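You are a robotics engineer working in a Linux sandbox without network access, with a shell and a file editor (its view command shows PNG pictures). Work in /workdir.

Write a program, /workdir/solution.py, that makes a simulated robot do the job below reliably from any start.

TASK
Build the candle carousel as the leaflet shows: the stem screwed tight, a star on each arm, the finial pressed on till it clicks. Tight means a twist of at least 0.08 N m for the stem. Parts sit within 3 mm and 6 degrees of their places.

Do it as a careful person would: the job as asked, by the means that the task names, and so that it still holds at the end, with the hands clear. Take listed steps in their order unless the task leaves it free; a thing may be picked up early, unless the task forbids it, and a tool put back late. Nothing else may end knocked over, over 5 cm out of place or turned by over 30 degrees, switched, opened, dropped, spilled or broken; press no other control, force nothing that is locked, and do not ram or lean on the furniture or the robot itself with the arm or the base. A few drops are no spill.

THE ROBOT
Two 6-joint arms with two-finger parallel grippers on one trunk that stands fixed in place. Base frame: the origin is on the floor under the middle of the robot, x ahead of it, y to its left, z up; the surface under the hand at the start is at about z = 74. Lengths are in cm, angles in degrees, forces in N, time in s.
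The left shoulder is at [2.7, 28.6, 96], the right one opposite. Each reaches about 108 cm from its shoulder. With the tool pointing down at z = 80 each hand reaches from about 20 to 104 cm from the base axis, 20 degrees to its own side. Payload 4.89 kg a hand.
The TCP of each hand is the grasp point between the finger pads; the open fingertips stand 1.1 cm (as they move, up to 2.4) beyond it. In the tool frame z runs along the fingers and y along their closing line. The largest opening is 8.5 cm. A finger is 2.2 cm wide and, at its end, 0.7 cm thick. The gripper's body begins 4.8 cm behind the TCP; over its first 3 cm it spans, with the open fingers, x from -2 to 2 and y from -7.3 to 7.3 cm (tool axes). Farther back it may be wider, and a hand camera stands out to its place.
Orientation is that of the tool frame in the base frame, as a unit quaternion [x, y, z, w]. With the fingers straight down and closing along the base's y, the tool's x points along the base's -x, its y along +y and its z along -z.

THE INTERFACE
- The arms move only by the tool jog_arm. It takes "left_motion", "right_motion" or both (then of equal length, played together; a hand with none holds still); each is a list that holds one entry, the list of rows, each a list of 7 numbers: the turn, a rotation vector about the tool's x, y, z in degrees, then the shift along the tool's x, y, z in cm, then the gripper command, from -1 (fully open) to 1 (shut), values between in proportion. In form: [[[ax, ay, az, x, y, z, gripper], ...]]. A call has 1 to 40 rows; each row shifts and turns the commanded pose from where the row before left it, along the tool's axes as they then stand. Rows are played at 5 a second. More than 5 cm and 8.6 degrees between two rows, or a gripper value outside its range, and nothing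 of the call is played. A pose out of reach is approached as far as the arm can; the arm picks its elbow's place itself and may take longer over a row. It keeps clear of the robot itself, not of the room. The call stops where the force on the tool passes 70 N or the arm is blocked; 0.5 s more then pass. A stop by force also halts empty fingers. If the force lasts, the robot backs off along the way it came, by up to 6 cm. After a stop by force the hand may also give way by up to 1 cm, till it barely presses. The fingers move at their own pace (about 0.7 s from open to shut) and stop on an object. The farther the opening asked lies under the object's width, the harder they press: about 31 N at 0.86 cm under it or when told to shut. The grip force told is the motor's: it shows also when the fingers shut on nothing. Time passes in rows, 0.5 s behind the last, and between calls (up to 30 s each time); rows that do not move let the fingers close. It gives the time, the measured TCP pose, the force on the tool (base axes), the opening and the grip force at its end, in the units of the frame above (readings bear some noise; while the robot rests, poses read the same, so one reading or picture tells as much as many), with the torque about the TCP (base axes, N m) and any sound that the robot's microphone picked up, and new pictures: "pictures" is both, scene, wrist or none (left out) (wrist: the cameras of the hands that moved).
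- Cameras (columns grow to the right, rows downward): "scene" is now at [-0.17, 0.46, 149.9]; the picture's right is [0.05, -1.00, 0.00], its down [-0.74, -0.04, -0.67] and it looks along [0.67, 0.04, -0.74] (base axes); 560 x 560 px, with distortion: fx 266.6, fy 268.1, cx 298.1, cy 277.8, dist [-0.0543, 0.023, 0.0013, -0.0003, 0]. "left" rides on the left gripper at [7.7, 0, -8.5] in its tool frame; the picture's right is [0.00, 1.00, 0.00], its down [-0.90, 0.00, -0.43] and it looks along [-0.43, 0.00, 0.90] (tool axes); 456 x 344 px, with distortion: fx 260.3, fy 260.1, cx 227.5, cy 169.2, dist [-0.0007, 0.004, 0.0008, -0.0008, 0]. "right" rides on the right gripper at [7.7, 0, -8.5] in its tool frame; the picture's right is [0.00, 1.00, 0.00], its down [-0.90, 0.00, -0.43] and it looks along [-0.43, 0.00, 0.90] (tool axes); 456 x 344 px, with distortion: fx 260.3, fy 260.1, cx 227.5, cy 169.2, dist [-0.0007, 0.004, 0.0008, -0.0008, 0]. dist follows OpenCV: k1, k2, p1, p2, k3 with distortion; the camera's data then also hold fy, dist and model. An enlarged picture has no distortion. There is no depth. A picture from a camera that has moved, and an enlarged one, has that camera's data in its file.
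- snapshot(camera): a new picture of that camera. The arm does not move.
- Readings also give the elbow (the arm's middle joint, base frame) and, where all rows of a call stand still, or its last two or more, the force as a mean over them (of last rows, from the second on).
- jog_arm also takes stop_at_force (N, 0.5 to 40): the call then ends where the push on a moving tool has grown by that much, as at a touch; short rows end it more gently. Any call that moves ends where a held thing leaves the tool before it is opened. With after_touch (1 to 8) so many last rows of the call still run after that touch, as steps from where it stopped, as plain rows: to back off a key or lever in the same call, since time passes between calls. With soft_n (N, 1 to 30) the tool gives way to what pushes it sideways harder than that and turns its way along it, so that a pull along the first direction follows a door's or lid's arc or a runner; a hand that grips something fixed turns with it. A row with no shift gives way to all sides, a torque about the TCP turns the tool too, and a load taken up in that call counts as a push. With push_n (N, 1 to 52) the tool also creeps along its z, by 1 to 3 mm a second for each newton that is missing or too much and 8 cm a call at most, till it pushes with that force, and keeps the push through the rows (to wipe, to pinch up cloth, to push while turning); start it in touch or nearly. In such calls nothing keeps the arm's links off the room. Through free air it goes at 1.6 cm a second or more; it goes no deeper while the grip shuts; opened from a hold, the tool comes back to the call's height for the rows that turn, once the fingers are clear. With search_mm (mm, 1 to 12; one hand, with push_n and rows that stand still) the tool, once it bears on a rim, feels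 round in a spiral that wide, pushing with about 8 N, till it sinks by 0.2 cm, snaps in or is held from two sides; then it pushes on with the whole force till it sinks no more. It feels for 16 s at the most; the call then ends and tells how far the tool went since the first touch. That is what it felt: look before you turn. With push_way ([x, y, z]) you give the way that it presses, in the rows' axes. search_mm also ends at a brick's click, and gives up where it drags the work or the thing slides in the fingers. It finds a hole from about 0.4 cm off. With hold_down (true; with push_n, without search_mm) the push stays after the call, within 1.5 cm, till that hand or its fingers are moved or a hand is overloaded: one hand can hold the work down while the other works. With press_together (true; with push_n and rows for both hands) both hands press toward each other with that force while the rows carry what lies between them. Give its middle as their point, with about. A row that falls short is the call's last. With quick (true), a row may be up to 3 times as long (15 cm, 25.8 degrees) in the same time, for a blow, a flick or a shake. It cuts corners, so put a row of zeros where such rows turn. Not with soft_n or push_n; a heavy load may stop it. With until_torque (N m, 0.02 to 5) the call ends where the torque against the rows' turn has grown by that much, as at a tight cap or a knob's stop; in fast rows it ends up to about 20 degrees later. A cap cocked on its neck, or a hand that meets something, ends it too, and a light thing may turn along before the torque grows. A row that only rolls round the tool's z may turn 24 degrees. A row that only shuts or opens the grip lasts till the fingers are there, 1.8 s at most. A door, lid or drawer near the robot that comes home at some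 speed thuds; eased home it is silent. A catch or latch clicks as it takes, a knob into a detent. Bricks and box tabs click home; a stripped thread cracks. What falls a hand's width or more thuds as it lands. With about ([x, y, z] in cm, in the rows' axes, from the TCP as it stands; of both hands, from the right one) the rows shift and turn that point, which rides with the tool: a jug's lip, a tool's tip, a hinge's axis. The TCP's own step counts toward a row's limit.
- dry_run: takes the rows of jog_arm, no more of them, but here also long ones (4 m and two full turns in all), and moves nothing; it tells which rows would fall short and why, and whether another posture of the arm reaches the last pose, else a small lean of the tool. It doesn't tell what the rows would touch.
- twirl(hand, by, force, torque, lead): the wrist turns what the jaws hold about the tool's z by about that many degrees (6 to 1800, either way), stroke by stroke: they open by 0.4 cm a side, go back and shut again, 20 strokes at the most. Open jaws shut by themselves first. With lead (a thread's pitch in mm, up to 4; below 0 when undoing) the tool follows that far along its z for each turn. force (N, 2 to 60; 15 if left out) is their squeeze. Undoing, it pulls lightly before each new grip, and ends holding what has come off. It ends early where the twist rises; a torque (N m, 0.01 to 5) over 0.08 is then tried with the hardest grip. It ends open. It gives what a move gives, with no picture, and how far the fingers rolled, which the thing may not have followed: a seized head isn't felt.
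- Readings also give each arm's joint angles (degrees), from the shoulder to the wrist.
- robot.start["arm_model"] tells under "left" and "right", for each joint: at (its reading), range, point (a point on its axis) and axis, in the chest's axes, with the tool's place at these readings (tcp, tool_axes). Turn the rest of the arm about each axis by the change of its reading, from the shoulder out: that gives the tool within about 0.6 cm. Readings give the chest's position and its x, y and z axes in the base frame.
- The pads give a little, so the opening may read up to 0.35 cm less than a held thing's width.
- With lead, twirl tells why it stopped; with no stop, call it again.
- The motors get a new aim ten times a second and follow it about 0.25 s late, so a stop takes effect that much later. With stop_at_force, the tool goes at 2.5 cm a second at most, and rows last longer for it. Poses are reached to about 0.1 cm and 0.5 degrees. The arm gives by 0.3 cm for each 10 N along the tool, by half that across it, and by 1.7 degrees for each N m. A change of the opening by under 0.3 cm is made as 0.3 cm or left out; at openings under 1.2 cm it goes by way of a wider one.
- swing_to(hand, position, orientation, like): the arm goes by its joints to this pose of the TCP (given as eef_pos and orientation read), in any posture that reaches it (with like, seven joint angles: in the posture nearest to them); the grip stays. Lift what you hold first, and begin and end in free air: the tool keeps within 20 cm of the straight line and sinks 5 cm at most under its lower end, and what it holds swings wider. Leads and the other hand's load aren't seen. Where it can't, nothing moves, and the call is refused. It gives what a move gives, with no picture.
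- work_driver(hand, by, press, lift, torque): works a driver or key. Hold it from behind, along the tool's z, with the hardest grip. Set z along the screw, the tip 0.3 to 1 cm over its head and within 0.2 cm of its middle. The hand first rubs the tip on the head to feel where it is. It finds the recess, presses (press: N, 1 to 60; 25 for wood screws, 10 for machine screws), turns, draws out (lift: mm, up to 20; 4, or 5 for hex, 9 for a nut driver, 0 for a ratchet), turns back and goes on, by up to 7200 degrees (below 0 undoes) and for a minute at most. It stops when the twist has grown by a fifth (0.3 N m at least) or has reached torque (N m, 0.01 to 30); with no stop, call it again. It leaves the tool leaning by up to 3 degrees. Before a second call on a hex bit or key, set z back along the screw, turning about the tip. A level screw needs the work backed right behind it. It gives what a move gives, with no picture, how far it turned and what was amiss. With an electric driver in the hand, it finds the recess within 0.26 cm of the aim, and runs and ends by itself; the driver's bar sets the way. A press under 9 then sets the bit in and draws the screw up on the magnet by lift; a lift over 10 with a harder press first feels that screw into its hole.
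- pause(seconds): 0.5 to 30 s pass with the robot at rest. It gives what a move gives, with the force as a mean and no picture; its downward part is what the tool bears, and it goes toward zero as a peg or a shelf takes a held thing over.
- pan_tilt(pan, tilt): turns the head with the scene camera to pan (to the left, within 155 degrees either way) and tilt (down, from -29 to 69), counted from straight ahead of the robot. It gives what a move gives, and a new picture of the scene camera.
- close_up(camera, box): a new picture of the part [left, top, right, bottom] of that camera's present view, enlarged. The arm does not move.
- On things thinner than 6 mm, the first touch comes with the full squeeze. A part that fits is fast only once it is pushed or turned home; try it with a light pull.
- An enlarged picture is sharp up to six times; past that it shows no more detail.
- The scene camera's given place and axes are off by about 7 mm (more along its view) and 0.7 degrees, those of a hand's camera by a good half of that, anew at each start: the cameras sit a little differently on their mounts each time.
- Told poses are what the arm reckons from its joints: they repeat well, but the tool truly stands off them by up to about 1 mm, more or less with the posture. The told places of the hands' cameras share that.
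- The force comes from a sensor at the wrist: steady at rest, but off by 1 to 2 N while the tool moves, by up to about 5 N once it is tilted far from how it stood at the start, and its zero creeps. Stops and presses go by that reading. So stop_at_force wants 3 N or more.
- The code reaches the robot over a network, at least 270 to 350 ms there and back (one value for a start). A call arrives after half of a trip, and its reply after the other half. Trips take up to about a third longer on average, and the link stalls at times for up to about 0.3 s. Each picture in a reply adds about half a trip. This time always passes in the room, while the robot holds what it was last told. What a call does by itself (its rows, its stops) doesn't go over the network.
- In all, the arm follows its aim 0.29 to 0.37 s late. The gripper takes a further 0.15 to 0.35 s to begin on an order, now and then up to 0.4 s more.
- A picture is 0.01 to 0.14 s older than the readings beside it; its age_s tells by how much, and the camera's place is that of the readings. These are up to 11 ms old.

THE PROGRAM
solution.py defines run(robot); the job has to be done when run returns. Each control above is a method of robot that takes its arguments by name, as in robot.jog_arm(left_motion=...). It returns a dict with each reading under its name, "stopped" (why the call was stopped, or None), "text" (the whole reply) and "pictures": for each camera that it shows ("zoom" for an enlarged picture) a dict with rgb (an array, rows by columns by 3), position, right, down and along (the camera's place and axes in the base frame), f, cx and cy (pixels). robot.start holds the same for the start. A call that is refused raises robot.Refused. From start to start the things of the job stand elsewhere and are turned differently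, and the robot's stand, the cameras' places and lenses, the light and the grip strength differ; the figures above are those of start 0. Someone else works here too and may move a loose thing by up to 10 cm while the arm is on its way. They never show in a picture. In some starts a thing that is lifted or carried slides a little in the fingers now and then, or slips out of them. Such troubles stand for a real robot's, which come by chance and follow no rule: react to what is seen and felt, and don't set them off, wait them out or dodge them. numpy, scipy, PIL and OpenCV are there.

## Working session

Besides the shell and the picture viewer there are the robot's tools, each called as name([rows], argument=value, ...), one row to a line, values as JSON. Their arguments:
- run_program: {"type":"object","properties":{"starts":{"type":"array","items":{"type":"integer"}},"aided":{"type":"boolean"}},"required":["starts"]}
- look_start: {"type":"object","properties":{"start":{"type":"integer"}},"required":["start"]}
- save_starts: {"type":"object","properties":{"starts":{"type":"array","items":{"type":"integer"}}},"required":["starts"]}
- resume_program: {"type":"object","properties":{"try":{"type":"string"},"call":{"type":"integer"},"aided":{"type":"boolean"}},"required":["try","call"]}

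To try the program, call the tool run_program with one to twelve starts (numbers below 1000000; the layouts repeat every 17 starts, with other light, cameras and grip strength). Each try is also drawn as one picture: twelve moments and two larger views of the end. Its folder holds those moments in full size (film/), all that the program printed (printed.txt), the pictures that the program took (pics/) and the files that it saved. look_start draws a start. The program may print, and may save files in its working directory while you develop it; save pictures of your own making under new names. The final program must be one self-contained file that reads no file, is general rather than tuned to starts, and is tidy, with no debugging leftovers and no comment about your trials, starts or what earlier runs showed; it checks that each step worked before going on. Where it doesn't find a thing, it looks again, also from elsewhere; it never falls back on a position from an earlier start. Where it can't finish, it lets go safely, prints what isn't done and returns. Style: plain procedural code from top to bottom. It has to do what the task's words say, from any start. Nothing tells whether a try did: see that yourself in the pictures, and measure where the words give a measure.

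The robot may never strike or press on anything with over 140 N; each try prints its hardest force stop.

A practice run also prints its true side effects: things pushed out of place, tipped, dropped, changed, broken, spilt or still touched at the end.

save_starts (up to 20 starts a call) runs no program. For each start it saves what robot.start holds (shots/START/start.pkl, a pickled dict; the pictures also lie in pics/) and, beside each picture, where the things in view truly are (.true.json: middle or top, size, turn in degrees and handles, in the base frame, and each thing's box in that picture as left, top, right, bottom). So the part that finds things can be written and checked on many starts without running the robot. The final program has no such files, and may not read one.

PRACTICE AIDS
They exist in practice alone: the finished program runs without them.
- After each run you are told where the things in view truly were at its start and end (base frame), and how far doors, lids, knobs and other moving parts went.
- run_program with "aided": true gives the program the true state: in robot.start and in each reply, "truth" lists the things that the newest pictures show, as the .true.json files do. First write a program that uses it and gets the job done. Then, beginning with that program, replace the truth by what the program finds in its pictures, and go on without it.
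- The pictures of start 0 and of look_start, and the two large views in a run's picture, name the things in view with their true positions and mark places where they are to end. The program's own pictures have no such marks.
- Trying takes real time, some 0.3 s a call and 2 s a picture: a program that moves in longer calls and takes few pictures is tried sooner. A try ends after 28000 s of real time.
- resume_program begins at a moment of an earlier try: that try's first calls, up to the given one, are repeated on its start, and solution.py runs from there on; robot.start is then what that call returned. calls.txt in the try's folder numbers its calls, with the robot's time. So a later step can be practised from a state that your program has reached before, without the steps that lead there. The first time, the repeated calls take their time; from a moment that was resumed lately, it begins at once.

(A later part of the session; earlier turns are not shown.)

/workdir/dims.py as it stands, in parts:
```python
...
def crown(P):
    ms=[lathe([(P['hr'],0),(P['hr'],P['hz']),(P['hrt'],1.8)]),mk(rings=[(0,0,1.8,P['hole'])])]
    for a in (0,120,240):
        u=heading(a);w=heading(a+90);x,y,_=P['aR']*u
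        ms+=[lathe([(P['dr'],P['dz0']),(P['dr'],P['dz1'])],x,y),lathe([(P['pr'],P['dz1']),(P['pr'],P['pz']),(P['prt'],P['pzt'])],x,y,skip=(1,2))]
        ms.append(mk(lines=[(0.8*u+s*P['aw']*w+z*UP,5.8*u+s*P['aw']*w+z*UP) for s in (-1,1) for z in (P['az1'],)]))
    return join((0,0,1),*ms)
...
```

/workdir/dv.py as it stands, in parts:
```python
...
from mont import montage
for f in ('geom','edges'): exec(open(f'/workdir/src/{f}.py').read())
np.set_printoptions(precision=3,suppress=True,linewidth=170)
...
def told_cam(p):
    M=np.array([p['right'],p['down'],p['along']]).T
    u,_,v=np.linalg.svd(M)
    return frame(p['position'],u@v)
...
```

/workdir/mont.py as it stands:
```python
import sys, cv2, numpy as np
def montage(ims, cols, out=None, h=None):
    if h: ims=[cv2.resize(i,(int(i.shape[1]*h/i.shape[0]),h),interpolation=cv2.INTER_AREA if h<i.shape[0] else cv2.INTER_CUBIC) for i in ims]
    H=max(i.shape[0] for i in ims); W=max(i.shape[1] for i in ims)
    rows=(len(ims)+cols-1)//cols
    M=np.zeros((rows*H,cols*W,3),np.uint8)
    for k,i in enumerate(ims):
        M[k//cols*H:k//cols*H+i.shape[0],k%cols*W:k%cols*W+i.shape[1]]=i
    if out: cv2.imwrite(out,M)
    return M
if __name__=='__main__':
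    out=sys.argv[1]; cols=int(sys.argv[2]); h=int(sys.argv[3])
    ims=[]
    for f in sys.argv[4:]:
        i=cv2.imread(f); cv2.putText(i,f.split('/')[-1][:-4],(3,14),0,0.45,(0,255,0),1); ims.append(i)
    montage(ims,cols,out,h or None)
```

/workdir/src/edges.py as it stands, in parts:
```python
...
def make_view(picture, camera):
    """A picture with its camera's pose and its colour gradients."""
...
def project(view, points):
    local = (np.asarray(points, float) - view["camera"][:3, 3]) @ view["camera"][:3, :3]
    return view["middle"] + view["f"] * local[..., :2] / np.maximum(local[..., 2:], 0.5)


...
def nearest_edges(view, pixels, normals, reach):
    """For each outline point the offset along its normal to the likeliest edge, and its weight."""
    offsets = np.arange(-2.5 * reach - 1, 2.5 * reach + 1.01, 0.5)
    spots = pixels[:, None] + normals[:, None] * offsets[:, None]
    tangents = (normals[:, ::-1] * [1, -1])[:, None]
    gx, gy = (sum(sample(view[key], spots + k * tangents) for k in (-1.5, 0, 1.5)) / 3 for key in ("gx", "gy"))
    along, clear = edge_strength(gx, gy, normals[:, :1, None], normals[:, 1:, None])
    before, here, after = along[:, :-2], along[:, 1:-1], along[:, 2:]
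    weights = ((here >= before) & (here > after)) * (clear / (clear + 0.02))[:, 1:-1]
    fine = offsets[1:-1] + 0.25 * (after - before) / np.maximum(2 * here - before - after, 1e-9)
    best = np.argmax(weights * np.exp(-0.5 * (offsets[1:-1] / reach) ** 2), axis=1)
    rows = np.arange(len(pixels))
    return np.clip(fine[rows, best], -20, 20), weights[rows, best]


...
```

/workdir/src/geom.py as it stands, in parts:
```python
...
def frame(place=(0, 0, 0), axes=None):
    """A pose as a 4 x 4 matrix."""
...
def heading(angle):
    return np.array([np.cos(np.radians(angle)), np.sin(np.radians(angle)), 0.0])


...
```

View /workdir/v/a.png

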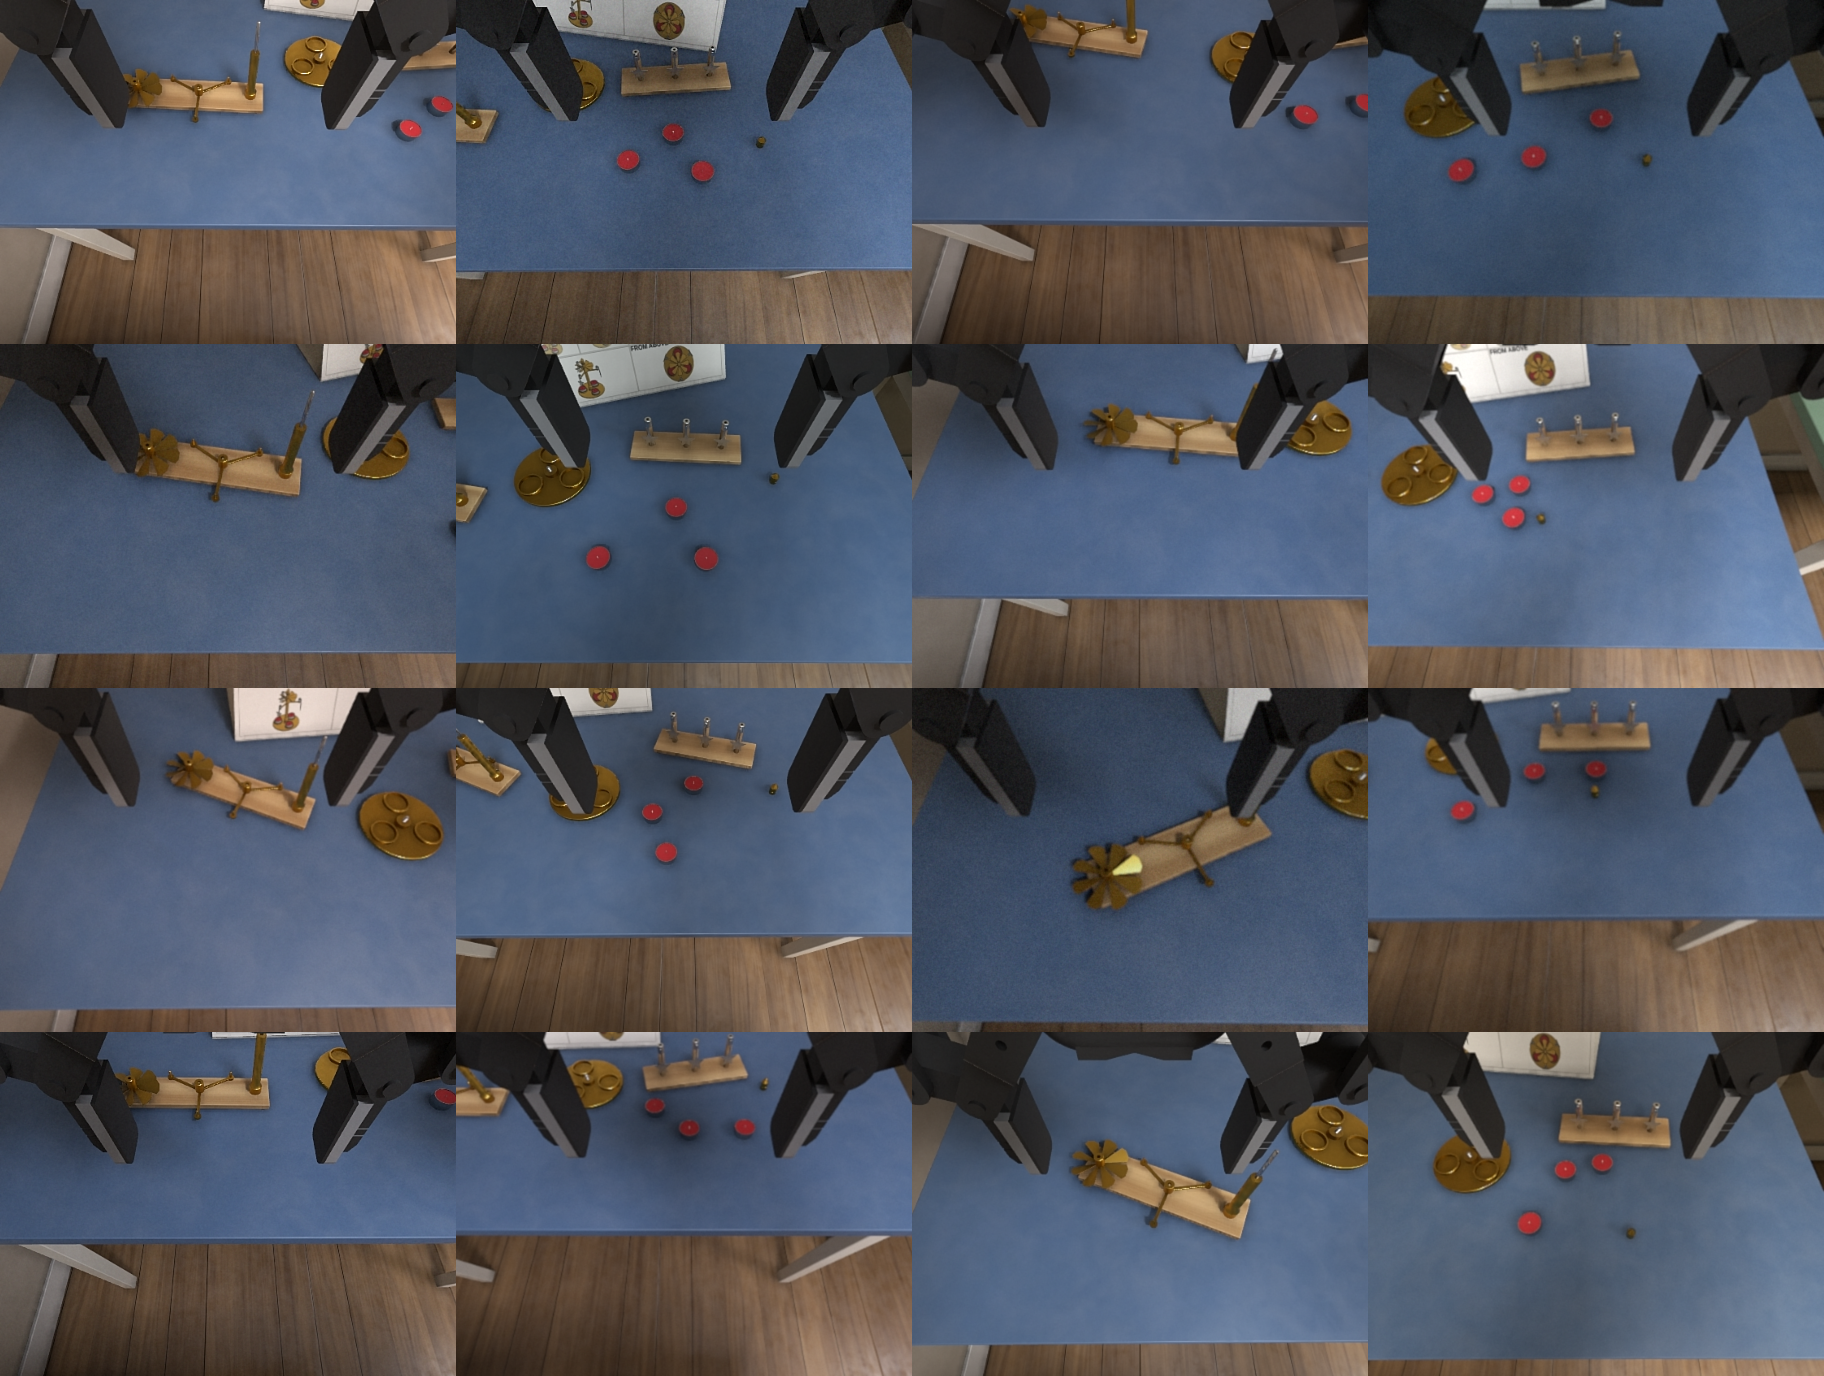

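```bash
cd /workdir && cat > d7.py <<'E'
from dv import *
import json,glob
for i in range(17):
    s=pickle.load(open(f'shots/{i}/start.pkl','rb'))
    for h in ('left','right'):
        p=s['pictures'][h]
        T=frame(s[h+'_eef_pos'],Rotation.from_quat(s[h+'_orientation']).as_matrix())
        M=np.linalg.inv(T)@told_cam(p)
        th=json.load(open(glob.glob(f'shots/{i}/pics/*{h}*true.json')[0]))['things']
        v=make_view(p,told_cam(p)); rgb=cv2.GaussianBlur(v['rgb'],(0,0),1)+4
        U=np.log(rgb[...,0]/rgb[...,1]);W=np.log(rgb[...,1]/rgb[...,2])
        out=f"{i} {h[0]} f{p['f']} {p['fy']} c{p['cx']},{p['cy']} d{p['dist'][:2]} M{M[:3,3].round(2)} {M[:3,2].round(3)}"
        def at(q):
            x,y=project(v,np.array(q)).round().astype(int)
            return f"({U[y,x]:.2f},{W[y,x]:.2f},{rgb[y,x].mean():.0f})" if 0<=x<456 and 0<=y<344 else ''
        out+=' tab'+at([66,s[h+'_eef_pos'][1],74])
        for t in th:
            c=np.array(t['centre'])
            if h=='right' and 'tea' in t['name'] and 'red' not in out: out+=' red'+at(c+[0.8,0.5,.7])
            if h=='right' and 'finial' in t['name']: out+=' fin'+at(c)
            if h=='right' and 'stand' in t['name']: out+=' stand'+at([*(c+3.5*heading(t['yaw']))[:2],75.2])
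            if h=='left' and 'stem' in t['name']: out+=' stem'+at(c-[0,0,3])
            if h=='left' and 'board' in t['name']: out+=' board'+at([*(c+6.5*heading(t['yaw']))[:2],75.2])
            if h=='left' and 'base' in t['name']: out+=' base'+at([*(c+[-3,3,0])[:2],75])
        print(out)
print([ (t['name'],t['centre'],t['size'],t['yaw'],t['foot_top_z']) for t in th])
E
python3 d7.py; python3 - <<'E'
import json,glob
for i in (0,3,5):
    for t in json.load(open(glob.glob(f'/workdir/shots/{i}/pics/*scene*true.json')[0]))['things']: print(i,t['name'],t['centre'],t['size'],t['yaw'])
E
```

```text
0 l f260.3 260.1 c227.5,169.2 d[-0.001  0.004] M[ 7.73  0.   -8.43] [-0.429 -0.002  0.903] tab(-0.19,-0.25,122) base(0.35,1.11,81) stem(0.26,0.84,66) board(0.20,0.33,177)
0 r f260.3 260.1 c227.5,169.2 d[-0.001  0.004] M[ 7.63 -0.07 -8.48] [-0.43  -0.     0.903] tab(-0.22,-0.25,86) red(1.20,-0.14,86) fin(0.09,0.27,69)
1 l f260.3 260.1 c227.5,169.2 d[-0.001  0.004] M[ 7.72  0.05 -8.43] [-0.431  0.001  0.902] tab(-0.21,-0.23,127) base(0.04,0.02,36) stem(0.22,0.71,78)
1 r f260.3 260.1 c227.5,169.2 d[-0.001  0.004] M[ 7.64 -0.1  -8.52] [-0.43   0.001  0.903] tab(-0.17,-0.22,101) red(1.18,-0.09,93) fin(0.23,0.73,113)
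2 l f260.3 260.1 c227.5,169.2 d[-0.001  0.004] M[ 7.73  0.01 -8.42] [-0.43  -0.001  0.903] tab(-0.18,-0.24,103) base(0.37,1.11,69) stem(0.28,0.86,58)
2 r f260.3 260.1 c227.5,169.2 d[-0.001  0.004] M[ 7.62 -0.01 -8.46] [-0.43  -0.001  0.903] tab(-0.29,-0.27,79) red(0.94,-0.16,79) fin(0.08,0.40,53) stand(0.19,0.37,71)
3 l f260.3 260.1 c227.5,169.2 d[-0.001  0.004] M[ 7.65 -0.02 -8.41] [-0.431 -0.     0.902] tab(-0.16,-0.24,114) base(0.38,1.11,78) stem(0.30,0.84,70)
3 r f260.3 260.1 c227.5,169.2 d[-0.001  0.004] M[ 7.76  0.03 -8.48] [-0.431  0.001  0.902] tab(-0.17,-0.22,86) red(1.12,-0.11,76) fin(0.21,0.55,68)
4 l f260.3 260.1 c227.5,169.2 d[-0.001  0.004] M[ 7.65  0.03 -8.43] [-0.429 -0.001  0.903] tab(-0.16,-0.23,100) base(0.08,0.04,37) stem(0.23,0.88,47) board(0.21,0.34,143)
4 r f260.3 260.1 c227.5,169.2 d[-0.001  0.004] M[ 7.79 -0.03 -8.47] [-0.43  -0.001  0.903] tab(-0.24,-0.25,77) red(1.20,-0.12,84) fin(0.23,0.87,61) stand(0.21,0.36,87)
5 l f260.3 260.1 c227.5,169.2 d[-0.001  0.004] M[ 7.64 -0.04 -8.44] [-0.429  0.001  0.903] tab(-0.22,-0.24,98) base(0.04,0.03,40) stem(0.19,0.83,49) board(0.17,0.33,149)
5 r f260.3 260.1 c227.5,169.2 d[-0.001  0.004] M[ 7.75  0.05 -8.46] [-0.43   0.001  0.903] tab(-0.17,-0.20,88) red(1.26,-0.07,84) fin(0.25,0.80,70) stand(0.27,0.41,108)
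6 l f260.3 260.1 c227.5,169.2 d[-0.001  0.004] M[ 7.72  0.06 -8.46] [-0.43  -0.     0.903] tab(-0.22,-0.27,115) base(0.23,0.48,67) stem(0.19,0.46,53) board(0.17,0.28,163)
6 r f260.3 260.1 c227.5,169.2 d[-0.001  0.004] M[ 7.68 -0.09 -8.49] [-0.431  0.001  0.902] tab(-0.18,-0.22,120) red(1.01,-0.14,115) fin(0.02,0.06,84) stand(0.26,0.39,97)
7 l f260.3 260.1 c227.5,169.2 d[-0.001  0.004] M[ 7.64  0.05 -8.44] [-0.429 -0.001  0.904] tab(-0.21,-0.25,92) base(0.06,0.04,22) stem(0.29,1.00,59) board(0.19,0.34,125)
7 r f260.3 260.1 c227.5,169.2 d[-0.001  0.004] M[ 7.77  0.   -8.49] [-0.43  -0.001  0.903] tab(-0.16,-0.22,112) red(0.51,-0.17,99) fin(-0.03,-0.07,78) stand(0.26,0.39,104)
8 l f260.3 260.1 c227.5,169.2 d[-0.001  0.004] M[ 7.74 -0.06 -8.44] [-0.431  0.002  0.902] tab(-0.12,-0.22,118) base(0.42,1.33,56) stem(0.22,0.72,57) board(0.24,0.33,156)
8 r f260.3 260.1 c227.5,169.2 d[-0.001  0.004] M[ 7.59  0.02 -8.48] [-0.431  0.002  0.902] tab(-0.18,-0.22,98) red(1.28,-0.10,80) fin(0.02,0.21,47)
9 l f260.3 260.1 c227.5,169.2 d[-0.001  0.004] M[ 7.65 -0.05 -8.47] [-0.429 -0.     0.903] tab(-0.20,-0.26,107) base(0.32,1.19,62) stem(0.23,0.80,56) board(0.18,0.31,144)
9 r f260.3 260.1 c227.5,169.2 d[-0.001  0.004] M[ 7.68  0.05 -8.48] [-0.43  -0.     0.903] tab(-0.29,-0.28,98) red(1.16,-0.17,95) fin(-0.19,-0.14,61)
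10 l f260.3 260.1 c227.5,169.2 d[-0.001  0.004] M[ 7.8   0.   -8.43] [-0.43  -0.002  0.903] tab(-0.20,-0.27,87) base(0.36,1.21,55) stem(-0.00,-0.02,94) board(0.18,0.31,126)
10 r f260.3 260.1 c227.5,169.2 d[-0.001  0.004] M[ 7.59 -0.1  -8.49] [-0.431 -0.001  0.903] tab(-0.21,-0.26,92) red(1.26,-0.11,94) fin(0.08,0.46,36)
11 l f260.3 260.1 c227.5,169.2 d[-0.001  0.004] M[ 7.72  0.03 -8.46] [-0.43   0.001  0.903] tab(-0.17,-0.25,125) base(0.07,0.02,29) stem(0.30,0.88,72) board(0.22,0.31,178)
11 r f260.3 260.1 c227.5,169.2 d[-0.001  0.004] M[ 7.7  -0.09 -8.48] [-0.43  -0.001  0.903] tab(-0.21,-0.26,99) red(1.24,-0.11,84) fin(0.20,0.57,63)
12 l f260.3 260.1 c227.5,169.2 d[-0.001  0.004] M[ 7.65 -0.04 -8.44] [-0.43  -0.002  0.903] tab(-0.23,-0.29,103) base(0.07,0.03,28) stem(0.24,0.82,65) board(0.18,0.29,150)
12 r f260.3 260.1 c227.5,169.2 d[-0.001  0.004] M[ 7.63  0.09 -8.49] [-0.43  -0.001  0.903] tab(-0.17,-0.26,84) red(1.16,-0.05,64) fin(0.20,0.70,63)
13 l f260.3 260.1 c227.5,169.2 d[-0.001  0.004] M[ 7.59  0.02 -8.41] [-0.431 -0.001  0.902] tab(-0.12,-0.20,100) base(0.44,1.35,56) stem(0.35,0.90,53) board(0.29,0.39,128)
13 r f260.3 260.1 c227.5,169.2 d[-0.001  0.004] M[ 7.8  -0.04 -8.49] [-0.431 -0.002  0.902] tab(-0.19,-0.24,89) red(1.31,-0.11,96) fin(0.25,0.53,64) stand(0.27,0.40,99)
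14 l f260.3 260.1 c227.5,169.2 d[-0.001  0.004] M[ 7.68 -0.09 -8.39] [-0.431  0.003  0.902] tab(-0.19,-0.23,119) base(0.33,1.08,71) stem(0.15,0.68,60) board(0.19,0.32,162)
14 r f260.3 260.1 c227.5,169.2 d[-0.001  0.004] M[ 7.6   0.06 -8.49] [-0.431  0.002  0.903] tab(-0.14,-0.16,94) red(1.22,-0.02,98) fin(0.11,0.28,70) stand(0.29,0.43,99)
15 l f260.3 260.1 c227.5,169.2 d[-0.001  0.004] M[ 7.63  0.05 -8.44] [-0.43   0.001  0.903] tab(-0.26,-0.27,111) base(0.23,0.70,71) stem(0.15,0.80,57) board(0.14,0.29,157)
15 r f260.3 260.1 c227.5,169.2 d[-0.001  0.004] M[ 7.73 -0.04 -8.47] [-0.431  0.001  0.903] tab(-0.21,-0.24,84) red(0.52,-0.02,43) fin(0.25,0.79,87) stand(0.27,0.39,89)
16 l f260.3 260.1 c227.5,169.2 d[-0.001  0.004] M[ 7.63  0.06 -8.43] [-0.432 -0.001  0.902] tab(-0.25,-0.30,93) base(0.00,0.02,21) stem(0.18,0.55,57) board(0.15,0.29,123)
16 r f260.3 260.1 c227.5,169.2 d[-0.001  0.004] M[ 7.78 -0.04 -8.5 ] [-0.432 -0.002  0.902] tab(-0.21,-0.27,81) red(1.12,-0.11,86) fin(0.09,0.73,33) stand(0.22,0.34,75)
[('carousel base', [91.0, -9.3, 75.3], [14.2, 14.2, 2.7], -92.0, [74.0, 76.7]), ('red tea light', [75.4, -11.8, 74.7], [3.8, 3.8, 1.5], -145.0, [74.0, 75.5]), ('red tea light', [80.5, -27.6, 74.7], [3.8, 3.8, 1.5], 171.0, [74.0, 75.5]), ('red tea light', [83.9, -21.3, 74.7], [3.8, 3.8, 1.5], 163.0, [74.0, 75.5]), ('three-armed crown', [83.6, 22.4, 76.1], [12.3, 10.8, 1.8], -119.0, [75.2, 77.0]), ('star charm', [98.4, -24.3, 78.9], [1.6, 3.4, 5.6], 167.0, [76.1, 81.7]), ('star charm', [96.7, -31.1, 78.9], [1.6, 3.4, 5.6], 167.0, [76.1, 81.7]), ('star charm', [95.1, -37.9, 78.9], [1.6, 3.4, 5.6], 167.0, [76.1, 81.7]), ('fan wheel', [90.8, 32.1, 76.4], [9.6, 9.6, 2.4], -119.0, [75.2, 77.6]), ('stem', [80.2, 12.9, 82.7], [2.2, 2.2, 15.1], 151.0, [75.2, 90.3]), ('finial', [97.8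, -45.8, 75.3], [1.5, 1.5, 2.6], -160.0, [74.0, 76.6]), ('peg board', [85.5, 22.5, 75.4], [27.0, 7.0, 2.8], -119.0, [74.0, 76.8]), ('star stand', [96.9, -31.2, 77.6], [22.0, 7.0, 7.3], -103.0, [74.0, 81.3])]
0 carousel base [92.1, -2.8, 75.3] [14.2, 14.2, 2.7] -89.0
0 red tea light [74.1, -16.7, 74.7] [3.8, 3.8, 1.5] 152.0
0 red tea light [79.8, -24.3, 74.7] [3.8, 3.8, 1.5] -152.0
0 red tea light [72.0, -29.3, 74.7] [3.8, 3.8, 1.5] 176.0
0 three-armed crown [80.8, 22.2, 76.1] [12.3, 10.8, 1.8] -93.0
0 star charm [92.9, -17.5, 78.9] [1.6, 3.4, 5.6] -175.0
0 star charm [93.5, -24.5, 78.9] [1.6, 3.4, 5.6] -175.0
0 star charm [94.0, -31.5, 78.9] [1.6, 3.4, 5.6] -175.0
0 fan wheel [83.1, 34.1, 76.4] [9.6, 9.6, 2.4] -93.0
0 stem [81.9, 12.2, 82.7] [2.2, 2.2, 15.1] 177.0
0 finial [78.0, -40.1, 75.3] [1.5, 1.5, 2.6] 167.0
0 peg board [82.5, 23.1, 75.4] [27.0, 7.0, 2.8] -93.0
3 carousel base [85.6, -3.9, 75.3] [14.2, 14.2, 2.7] -65.0
3 red tea light [75.8, -19.1, 74.7] [3.8, 3.8, 1.5] 153.0
3 red tea light [76.1, -26.0, 74.7] [3.8, 3.8, 1.5] 164.0
3 red tea light [75.8, -37.3, 74.7] [3.8, 3.8, 1.5] -145.0
3 three-armed crown [89.3, 24.1, 76.1] [12.3, 10.8, 1.8] -64.0
3 star charm [94.9, -27.5, 78.9] [1.6, 3.4, 5.6] 167.0
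3 star charm [93.4, -34.3, 78.9] [1.6, 3.4, 5.6] 167.0
3 star charm [91.8, -41.1, 78.9] [1.6, 3.4, 5.6] 167.0
3 fan wheel [85.6, 35.6, 76.4] [9.6, 9.6, 2.4] -64.0
3 stem [95.1, 15.8, 82.7] [2.2, 2.2, 15.1] -154.0
3 finial [71.4, -31.2, 75.3] [1.5, 1.5, 2.6] -178.0
5 carousel base [88.8, -4.9, 75.3] [14.2, 14.2, 2.7] -83.0
5 red tea light [72.6, -10.2, 74.7] [3.8, 3.8, 1.5] 165.0
5 red tea light [73.0, -23.8, 74.7] [3.8, 3.8, 1.5] 178.0
5 red tea light [81.1, -31.6, 74.7] [3.8, 3.8, 1.5] -180.0
5 three-armed crown [75.7, 20.8, 76.1] [12.3, 10.8, 1.8] -96.0
5 star charm [91.3, -23.2, 78.9] [1.6, 3.4, 5.6] -178.0
5 star charm [91.5, -30.2, 78.9] [1.6, 3.4, 5.6] -178.0
5 star charm [91.8, -37.2, 78.9] [1.6, 3.4, 5.6] -178.0
5 fan wheel [78.5, 32.5, 76.4] [9.6, 9.6, 2.4] -96.0
5 stem [76.2, 10.7, 82.7] [2.2, 2.2, 15.1] 174.0
5 finial [78.6, -44.1, 75.3] [1.5, 1.5, 2.6] 157.0
5 peg board [77.4, 21.6, 75.4] [27.0, 7.0, 2.8] -96.0
5 star stand [91.7, -30.2, 77.6] [22.0, 7.0, 7.3] -88.0
```

```bash
cd /workdir && mkdir -p old && cp src/geom.py src/edges.py old/ && sed -i "s#/workdir/src/{f}.py#/workdir/old/{f}.py#" dv.py && rm src/*.py
cat > src/00_head.py <<'E'
"""Build the candle carousel in the order of its leaflet.

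Things are spotted by colour in wide pictures of the hand cameras and then measured by
matching their outlines to enlarged pictures. Lengths are in cm, angles in degrees,
and a pose is a 4 x 4 matrix in the robot's base frame.
"""

import cv2
import numpy as np
from numpy.linalg import inv, norm
from scipy.spatial.transform import Rotation

HANDS = ("left", "right")
TABLE = 74.0
UP = np.array([0.0, 0.0, 1.0])

# What the program knows as it goes: the robot, its last reading, and where things are.
STATE = {}


class Setback(Exception):
    """A step did not work out."""


E
cat > src/10_geom.py <<'E'
# ---------------------------------------------------------------- geometry


def turn(vector):
    """The rotation matrix of a rotation vector."""
    return Rotation.from_rotvec(vector, degrees=True).as_matrix()


def turn_vector(axes):
    return Rotation.from_matrix(axes).as_rotvec(degrees=True)


def frame(place=(0, 0, 0), axes=np.eye(3)):
    pose = np.eye(4)
    pose[:3, :3], pose[:3, 3] = axes, place
    return pose


def upright(place, yaw=0.0):
    return frame(place, turn([0, 0, yaw]))


def spun(pose, yaw):
    """A pose turned about its own z."""
    return pose @ upright((0, 0, 0), yaw)


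def shifted(pose, shift):
    return frame(pose[:3, 3] + shift, pose[:3, :3])


def moved(pose, about, change):
    """A pose shifted by change[:3] and turned by change[3:], both in the frame about."""
    return about @ frame(change[:3], turn(change[3:])) @ inv(about) @ pose


def carry(pose, points):
    return np.asarray(points, float) @ pose[:3, :3].T + pose[:3, 3]


def heading(angle):
    return np.array([np.cos(np.radians(angle)), np.sin(np.radians(angle)), 0.0])


def azimuth(vector):
    return float(np.degrees(np.arctan2(vector[1], vector[0])))


def yaw_of(pose):
    return azimuth(pose[:3, 0])


def tilt_of(pose):
    return float(np.degrees(np.arccos(np.clip(pose[2, 2], -1, 1))))


def wrap(angle, period=360.0):
    return (angle + period / 2) % period - period / 2


def flat_distance(a, b):
    return float(np.hypot(a[0] - b[0], a[1] - b[1]))


def spread(reach, step):
    """Evenly spaced values from -reach to reach, the smallest first."""
    return sorted(np.arange(-(reach // step), reach // step + 1) * step, key=abs)


E
cat > src/20_shapes.py <<'E'
# ---------------------------------------------------------------- the shapes of the parts
# A shape stands on its origin. Its edges are rings (x, y, z, radius), the sides of round
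# walls (x, y, z0, r0, z1, r1) and lines; solids (x, y, inner, outer, z0, z1) hide edges.


def lathe(profile, x=0.0, y=0.0, smooth=()):
    """A round piece from its (radius, height) corners; the smooth ones show no ring."""
    sides = [(r0, z0, r1, z1) for (r0, z0), (r1, z1) in zip(profile, profile[1:]) if z1 > z0]
    return {"rings": [(x, y, z, r) for k, (r, z) in enumerate(profile) if k not in smooth],
            "walls": [(x, y, z0, r0, z1, r1) for r0, z0, r1, z1 in sides if z1 - z0 > 0.15],
            "solids": [(x, y, 0, min(r0, r1), z0, z1) for r0, z0, r1, z1 in sides]}


def polyline(corners):
    return {"lines": list(zip(corners, corners[1:]))}


def join(*pieces):
    """One shape out of several pieces, with a cloud of points that marks its extent."""
    shape = {key: [item for piece in pieces for item in piece.get(key, ())]
             for key in ("rings", "walls", "lines", "solids")}
    points = [r * heading(angle) + [x, y, z] for x, y, z, r in shape["rings"] for angle in range(0, 360, 45)]
    points += [end for line in shape["lines"] for end in line]
    shape["points"] = np.array(points + [(x, y, z1) for x, y, _, _, z1, _ in shape["walls"]])
    shape["middle"] = shape["points"].mean(axis=0)
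    return shape


def base_shape():
    pieces = [lathe([(7.17, 0.23), (7.17, 0.77), (7.06, 0.9)]), lathe([(1.3, 0.9), (1.2, 1.6)]),
              lathe([(0.3, 1.6), (0.3, 2.5), (0.17, 2.7)], smooth=(1,))]
    for x, y, _ in (cup[:3, 3] for cup in CUPS):
        corners = [(0.9, 2.31), (1.42, 2.31), (1.49, 2.25), (1.49, 1.985), (0.9, 1.98)]
        pieces.append({"rings": [(x, y, z, r) for z, r in corners], "solids": [(x, y, 1.97, 2.3, 0.8, 1.47)]})
    return join(*pieces)


def tea_light_shape():
    return join(lathe([(1.9, 0), (1.9, 1.5), (1.835, 1.5)]))


def stem_shape():
    return join(lathe([(1.09, 0), (1.09, 1.29), (0.75, 1.9), (0.75, 9.95), (0.7, 10)], smooth=(2,)),
                lathe([(0.25, 10), (0.25, 14.9), (0.13, 15.1)], smooth=(1, 2)))


def crown_shape():
    pieces = [lathe([(0.8, 0), (0.8, 1.735), (0.74, 1.8), (0.295, 1.8)])]
    for pin in PINS:
        x, y, _ = pin[:3, 3]
        pieces += [lathe([(0.595, 0), (0.595, 0.32)], x, y),
                   lathe([(0.2, 0.32), (0.2, 1.28), (0.07, 1.5)], x, y, smooth=(1, 2))]
        pieces += [polyline(carry(pin, [(-5.6, side, -0.02), (-0.6, side, -0.02)])) for side in (-0.22, 0.22)]
    return join(*pieces)


def star_shape():
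    """The sleeve with the star hanging on its +x side."""
    corners = [(0.92, radius * np.sin(angle), radius * np.cos(angle) - 2.72)
               for angle, radius in zip(np.radians(np.arange(36, 360, 36)), [0.79, 1.8] * 5)]
    strap = [(0.14, 1.01), (0.14, -1.3)], [(-0.14, -1.3), (-0.14, 1.01), (0.14, 1.01)]
    ends = [[(0.92, y, z) for y, z in side] for side in strap]
    return join(lathe([(0.62, 0), (0.62, 1.34), (0.56, 1.4), (0.25, 1.4)]), polyline(ends[0] + corners + ends[1]))


def fan_shape():
    blade = [(0.8, 0.215), (4.3, 1.14), (4.8, 0.55), (4.8, -0.55), (4.3, -1.14), (0.8, -0.215)]
    blade = [(along, across, 0.674 + 0.45 * across) for along, across in blade]
    return join(lathe([(0.8, 0.9), (0.8, 2.335), (0.74, 2.4), (0.295, 2.4)], smooth=(0,)),
                *[polyline(carry(upright((0, 0, 0), yaw), blade)) for yaw in range(0, 360, 45)])


def finial_shape():
    return join(lathe([(0.7, 0), (0.7, 0.69)]), lathe([(0.73, 0.78), (0.73, 1.59), (0.08, 2.6)]))


def fingertip(gap):
    """How far the fingertips stand beyond the TCP at an opening."""
    return float(np.sqrt(5.749 ** 2 - (gap / 2 - 0.57) ** 2) - 3.32)


def pad_shape(gap, side):
    """The edges of one finger pad in the tool frame, as its hand's camera sees them."""
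    tip = fingertip(gap)
    face, front, back = (side * (gap / 2 + depth) for depth in (-0.019, 0.158, 0.66))
    return join({"lines": [((1.1, front, tip - 0.6), (1.1, front, tip - 2.9)),
                           ((1.1, back, tip - 0.6), (1.1, back, tip - 2.9)),
                           ((1.1, front, tip - 3.7), (1.1, back, tip - 3.7)),
                           ((1.05, front, tip - 0.22), (1.05, back, tip - 0.22)),
                           ((-1.055, face, tip - 0.6), (-1.055, face, tip - 3.2)),
                           ((0.5, face, tip), (-0.5, face, tip))]})


# The seats of the tea lights on the base, and of the stars on the crown.
CUPS = [upright(4.4 * heading(yaw) + 0.9 * UP, yaw) for yaw in (0, 120, 240)]
PINS = [upright(6.4 * heading(yaw) + 0.32 * UP, yaw) for yaw in (0, 120, 240)]

# For each kind of part: the hand that takes it, its width in the fingers, the height on it
# of the pads' lowest corner, after what turn it looks the same (0: it is round), how high
# over the table it waits, and how far it slides onto its seat.
PARTS = {
    "base": dict(shape=base_shape(), hand="right", width=0.6, low=1.7, period=120, rest=0.0, entry=0.0),
    "tea light": dict(shape=tea_light_shape(), hand="right", width=3.8, low=0.55, period=0, rest=0.0, entry=0.6),
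    "stem": dict(shape=stem_shape(), hand="left", width=1.5, low=8.55, period=0, rest=1.2, entry=0.8),
    "crown": dict(shape=crown_shape(), hand="left", width=1.6, low=0.6, period=120, rest=1.2, entry=5.1),
    "star": dict(shape=star_shape(), hand="right", width=1.24, low=0.25, period=360, rest=6.3, entry=1.2),
    "fan": dict(shape=fan_shape(), hand="left", width=1.6, low=1.25, period=45, rest=1.2, entry=3.3),
    "finial": dict(shape=finial_shape(), hand="right", width=1.46, low=0.3, period=0, rest=0.0, entry=0.7),
}


def extent(kind, pose):
    return carry(pose, PARTS[kind]["shape"]["points"])


E
cat > src/30_edges.py <<'E'
# ---------------------------------------------------------------- matching shapes to pictures


def make_view(picture, camera):
    """A picture with its camera's pose, its colour gradients and what blocks its sight."""
    rgb = picture["rgb"].astype(np.float32)
    grey = rgb.mean(axis=2)
    planes = np.dstack([grey, 0.7 * (rgb[..., 0] - rgb[..., 2]), 0.7 * (rgb[..., 0] - rgb[..., 1])])
    planes = cv2.GaussianBlur(planes, (0, 0), 1.0)
    scale = 8 * (cv2.GaussianBlur(grey, (0, 0), 8) + 25)[..., None]
    return {"rgb": rgb, "camera": camera, "f": picture["f"], "middle": np.array([picture["cx"], picture["cy"]]),
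            "gx": cv2.Sobel(planes, cv2.CV_32F, 1, 0) / scale, "gy": cv2.Sobel(planes, cv2.CV_32F, 0, 1) / scale,
            "boxes": [], "screens": []}


def project(view, points):
    local = (np.asarray(points, float) - view["camera"][:3, 3]) @ view["camera"][:3, :3]
    return view["middle"] + view["f"] * local[..., :2] / np.maximum(local[..., 2:], 0.5)


def sample(image, pixels):
    pixels = pixels.astype(np.float32)
    return cv2.remap(image, pixels[..., 0], pixels[..., 1], cv2.INTER_LINEAR)


def behind_solids(points, eye, pose, solids):
    """Which points the solids of a shape at this pose hide from the eye."""
    x, y, inner, outer, low, high = np.array(solids, float).reshape(-1, 6).T[:, :, None]
    points, eye = carry(inv(pose), points), carry(inv(pose), eye)
    px, py, (dx, dy, dz) = points[:, 0] - x, points[:, 1] - y, (eye - points + 1e-9).T

    def stretch_within(radius):
        a, b = dx ** 2 + dy ** 2, px * dx + py * dy
        root = np.sqrt(np.maximum(b ** 2 - a * (px ** 2 + py ** 2 - radius ** 2), 0))
        return (-b - root) / a, (-b + root) / a

    faces = (low + 0.012 - points[:, 2]) / dz, (high - 0.012 - points[:, 2]) / dz
    wall, hole = stretch_within(outer - 0.012), stretch_within(inner)
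    enter = np.maximum(np.maximum(np.minimum(*faces), wall[0]), 0.003)
    leave = np.minimum(np.minimum(np.maximum(*faces), wall[1]), 1.0)
    return ((enter < leave) & ((enter < hole[0]) | (leave > hole[1]))).any(axis=0)


def behind_boxes(points, eye, pose, boxes):
    """Which points these boxes, each two opposite corners in the frame pose, hide from the eye."""
    points, eye = carry(inv(pose), points), carry(inv(pose), eye)
    faces = (np.array(boxes)[:, :, None] - points) / (eye - points + 1e-9)
    enter, leave = faces.min(axis=1).max(axis=-1), faces.max(axis=1).min(axis=-1)
    return (np.maximum(enter, 0.003) < np.minimum(leave, 1.0)).any(axis=0)


def outline(shape, pose, view, spacing=5.0):
    """The visible edges of a shape: points in its own frame, their pixels and their normals."""
    eye = carry(inv(pose), view["camera"][:3, 3])
    step = spacing * norm(eye - shape["middle"]) / view["f"]
    points, ways, lines = [], [], list(shape["lines"])
    for x, y, z, radius in shape["rings"]:
        count = max(6, int(2 * np.pi * radius / step))
        angles = np.arange(count) * 2 * np.pi / count
        cos, sin = np.cos(angles), np.sin(angles)
        points.append(np.column_stack([x + radius * cos, y + radius * sin, z + 0 * cos]))
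        ways.append(np.column_stack([-sin, cos, 0 * cos]))
    for x, y, z0, r0, z1, r1 in shape["walls"]:
        cosine = (r0 + (r1 - r0) * (eye[2] - z0) / (z1 - z0)) / max(flat_distance(eye, (x, y)), 1e-6)
        for side in (-1, 1) if abs(cosine) < 1 else ():
            out = heading(azimuth(eye - [x, y, 0]) + side * np.degrees(np.arccos(cosine)))
            lines.append((r0 * out + [x, y, z0], r1 * out + [x, y, z1]))
    for start, end in lines:
        along = np.subtract(end, start)
        count = max(1, int(norm(along) / step))
        points.append(start + np.outer((np.arange(count) + 0.5) / count, along))
        ways.append(np.tile(along / norm(along), (count, 1)))
    points, ways = np.vstack(points), np.vstack(ways)
    placed, eye = carry(pose, points), view["camera"][:3, 3]
    pixels = project(view, placed)
    tangents = project(view, carry(pose, points + 0.01 * ways)) - pixels
    normals = tangents[:, ::-1] * [-1, 1] / (norm(tangents, axis=1, keepdims=True) + 1e-9)
    keep = ((pixels > 4) & (pixels < np.array(view["rgb"].shape[1::-1]) - 5)).all(axis=1)
    for where, solids in [(pose, shape["solids"])] + view["screens"]:
        keep[keep] = ~behind_solids(placed[keep], eye, where, solids)
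    for where, boxes in view["boxes"]:
        keep[keep] = ~behind_boxes(placed[keep], eye, where, boxes)
    return points[keep], pixels[keep], normals[keep]


def edge_strength(gx, gy, nx, ny):
    """How fast the colour changes along a normal, and how much faster than across it."""
    along, across = norm(gx * nx + gy * ny, axis=-1), norm(gy * nx - gx * ny, axis=-1)
    return along, np.maximum(along - across - 0.004, 0)


def nearest_edges(view, pixels, normals, reach):
    """For each outline point the offset along its normal to the likeliest edge, and its weight."""
    offsets = np.arange(-2.5 * reach - 1, 2.5 * reach + 1.01, 0.5 if reach < 3 else 1.0)
    spots = pixels[:, None] + normals[:, None] * offsets[:, None]
    tangents = (normals[:, ::-1] * [1, -1])[:, None]
    gx, gy = (sum(sample(view[key], spots + k * tangents) for k in (-1.5, 0, 1.5)) / 3 for key in ("gx", "gy"))
    along, clear = edge_strength(gx, gy, normals[:, :1, None], normals[:, 1:, None])
    before, here, after = along[:, :-2], along[:, 1:-1], along[:, 2:]
    weights = ((here >= before) & (here > after)) * (clear / (clear + 0.02))[:, 1:-1]
    fine = 0.5 * (offsets[1] - offsets[0]) * (after - before) / np.maximum(2 * here - before - after, 1e-9)
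    best = np.argmax(weights * np.exp(-0.5 * (offsets[1:-1] / reach) ** 2), axis=1)
    rows = np.arange(len(pixels))
    return offsets[1:-1][best] + np.clip(fine[rows, best], -1, 1), weights[rows, best]


def support(shape, pose, view):
    """The share of a shape's outline that a view bears out, from 0 to 1."""
    _, pixels, normals = outline(shape, pose, view)
    if len(pixels) == 0:
        return 0.0
    offsets, weights = nearest_edges(view, pixels, normals, 1.2)
    return float(np.sum(weights * np.exp(-0.5 * (offsets / 1.2) ** 2)) / (len(pixels) + 10))


def refine(pairs, prior, about, slack, shift=(0, 0, 0), reaches=(5, 3.5, 2.5, 1.7, 1.2, 1.2)):
    """Fit one pose to (shape, view) pairs, beginning at the prior plus a shift.

    slack tells how far the pose may be off the prior along and about the axes of the frame about."""
    slack = np.maximum(np.array(slack, float), 1e-4)
    change = np.concatenate([about[:3, :3].T @ shift, np.zeros(3)])
    for reach in reaches:
        pose = moved(prior, about, change)
        nudged = [moved(prior, about, change + 0.01 * unit) for unit in np.eye(6)]
        slopes, offsets, weights = [np.zeros((0, 6))], [[]], [[]]
        for shape, view in pairs:
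            points, pixels, normals = outline(shape, pose, view, 3.0 + 1.5 * reach)
            if len(points) >= 10:
                offset, weight = nearest_edges(view, pixels, normals, reach)
                slopes.append(np.column_stack([((project(view, carry(other, points)) - pixels) * normals).sum(axis=1)
                                               for other in nudged]) / 0.01)
                offsets.append(offset)
                weights.append(weight * min(1.0, 100 / len(points)))
        slopes, offsets, weights = np.vstack(slopes), np.concatenate(offsets), np.concatenate(weights)
        step = np.zeros(6)
        for _ in range(6):
            trust = weights / (1 + ((offsets - slopes @ step) / (0.7 * reach)) ** 2) ** 2
            step = np.linalg.solve((slopes.T * trust) @ slopes + np.diag(slack ** -2),
                                   slopes.T @ (trust * offsets) - change / slack ** 2)
        change = change + step
    return moved(prior, about, change)


def coarse_edges(view):
    """For each of twelve directions a half-size, padded map of where such edges are."""
    if "coarse" not in view:
        view["coarse"] = []
        for angle in np.arange(12) * np.pi / 12:
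            clear = edge_strength(view["gx"], view["gy"], float(np.cos(angle)), float(np.sin(angle)))[1]
            strong = cv2.dilate(cv2.blur(clear / (clear + 0.03), (2, 2)), np.ones((4, 4), np.uint8))[::2, ::2]
            view["coarse"].append(np.pad(cv2.blur(strong, (2, 2)) - 0.6 * cv2.blur(strong, (13, 13)), 120))
    return view["coarse"]


def best_slide(shape, pose, view, reach):
    """How well a shape fits when slid across the view by up to reach, and that slide."""
    camera, maps = view["camera"], coarse_edges(view)
    pixel = 2 * (carry(pose, shape["middle"]) - camera[:3, 3]) @ camera[:3, 2] / view["f"]
    span = int(np.clip(reach / pixel, 1, 120))
    _, pixels, normals = outline(shape, pose, view, 10.0)
    ways = np.round(np.arctan2(normals[:, 1], normals[:, 0]) * 12 / np.pi).astype(int) % 12
    total = np.zeros((2 * span + 1, 2 * span + 1), np.float32)
    for (u, v), way in zip(np.round(pixels / 2).astype(int) + 120, ways):
        total += maps[way][v - span:v + span + 1, u - span:u + span + 1]
    _, score, _, spot = cv2.minMaxLoc(total)
    return score / (len(pixels) + 10), camera[:3, :2] @ (np.array(spot) - span) * pixel


def match(shape, view, guesses, reach, about, slack, tries=3):
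    """The pose near one of the guesses that a view bears out best, and its support."""
    slides = sorted(((*best_slide(shape, guess, view, reach), guess) for guess in guesses), key=lambda s: -s[0])
    starts = [(guesses[0], np.zeros(3))] + [(guess, shift) for _, shift, guess in slides[:tries]]
    poses = [refine([(shape, view)], guess, guess @ about, slack, shift) for guess, shift in starts]
    return max(((pose, support(shape, pose, view)) for pose in poses), key=lambda fit: fit[1])


E
cat > src/40_colour.py <<'E'
# ---------------------------------------------------------------- spotting things by colour
# A chart is the table seen from above, at some height, in cells of CELL cm.

CELL = 0.25
CHART = np.stack(np.meshgrid(np.arange(50, 112, CELL), np.arange(-66, 60, CELL), indexing="ij"), axis=-1)


def colours(view):
    """How much each pixel looks like each material."""
    red, green, blue = np.moveaxis(np.log(cv2.GaussianBlur(view["rgb"], (0, 0), 0.7) + 4), 2, 0)
    ruddy, yellow = red - green, green - blue

    def rising(value, low, high):
        return np.clip((value - low) / (high - low), 0, 1)

    return {"table": rising(-ruddy - yellow, 0.12, 0.26),
            "wax": rising(ruddy, 0.45, 0.75) * rising(-yellow, -0.4, -0.25),
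            "brass": rising(yellow, 0.42, 0.68),
            "warm": rising(yellow, 0.0, 0.35),
            "wood": rising(yellow, 0.1, 0.24) * rising(-yellow, -0.7, -0.55)}


def chart(view, material, height):
    if "colours" not in view:
        view["colours"] = colours(view)
    if (material, height) not in view:
        places = np.dstack([CHART, np.full(CHART.shape[:2], TABLE + height)])
        view[material, height] = sample(view["colours"][material], project(view, places))
    return view[material, height]


def circle(radius, height, angles=range(0, 360, 30)):
    return [radius * heading(angle) + height * UP for angle in angles]


def patterns():
    """For each thing groups of (weight, material, points) that add up to 1 where it stands."""
    plank = [(x, y, 1.2) for x in (-2.6, 0, 2.6) for y in range(-10, 11, 2)]
    border = [(x, y, 0.6) for x in (-5, 5) for y in range(-9, 10, 6)] + [(0, y, 0.6) for y in (-12.2, 12.2)] * 4
    arms = [point for radius in np.arange(0.5, 6.6, 0.75) for point in circle(radius, 1.5, (0, 120, 240))]
    gaps = [point for radius in (2, 4, 6) for point in circle(radius, 1.5, (25, 95, 145, 215, 265, 335))]
    shaft = [point for height in (3, 5, 7, 9, 10.5) for point in circle(0.3, height, (90, 270))]
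    beside = [point for height in (3, 5, 7, 9, 10.5) for point in circle(1.8, height, (90, 270))]
    return {
        "base": [(1, "brass", circle(6.8, 0.9) + circle(3, 0.9, range(0, 360, 60))), (-1, "brass", circle(8.2, 0.6))],
        "tea light": [(1, "wax", circle(1.3, 1.4)), (-1, "wax", circle(2.5, 1.4))],
        "stem": [(1, "brass", shaft), (-1, "brass", beside)],
        "crown": [(1, "brass", arms), (-1, "brass", gaps)],
        "fan": [(1.2, "brass", circle(2, 1.8) + circle(4, 1.8, range(0, 360, 20))), (-1.2, "brass", circle(5.8, 1.8))],
        "finial": [(1, "warm", circle(0.3, 0.6, (90, 270)) + circle(0.3, 1.4, (90, 270))),
                   (-2, "warm", circle(2.3, 1.0) + circle(3.2, 1.0))],
        "stand": [(1, "wood", plank), (-1, "brass", plank), (-1, "warm", border)],
    }


def spot(views, pattern, yaws, count, keep_off):
    """The likeliest poses on the table of a pattern, outside the circles (place, radius) to keep off."""
    best, best_yaw = np.zeros(CHART.shape[:2], np.float32), np.zeros(CHART.shape[:2])
    for view in views:
        for yaw in yaws:
            score = np.zeros_like(best)
            for weight, material, points in pattern:
                for x, y, height in np.array(points) @ turn([0, 0, yaw]).T:
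                    cells = -round(x / CELL), -round(y / CELL)
                    score += weight / len(points) * np.roll(chart(view, material, round(height, 1)), cells, (0, 1))
            score = cv2.GaussianBlur(score, (0, 0), 0.7)
            best_yaw[score > best] = yaw
            best = np.maximum(best, score)
    best[cv2.blur(table_top(views), (17, 17)) < 0.99] = 0
    poses, keep_off = [], list(keep_off)
    while len(poses) < count:
        for place, radius in keep_off:
            best[norm(CHART - place[:2], axis=2) < radius] = 0
        cell = np.unravel_index(np.argmax(best), best.shape)
        if best[cell] < 0.3:
            break
        poses.append(upright([*CHART[cell], TABLE], best_yaw[cell]))
        keep_off = [(CHART[cell], 3.4)]
    return poses


def bare_table(views):
    """The cells where some view shows the bare table."""
    return cv2.medianBlur(np.max([chart(view, "table", 0.0) for view in views], axis=0), 5) > 0.5


def table_top(views):
    """The cells of the table top, with the gaps closed that things on it leave."""
    disc = cv2.getStructuringElement(cv2.MORPH_ELLIPSE, (81, 81))
    return cv2.morphologyEx(np.pad(bare_table(views), 45).astype(np.float32), cv2.MORPH_CLOSE, disc)[45:-45, 45:-45]


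E
```

```text
(no output)
```

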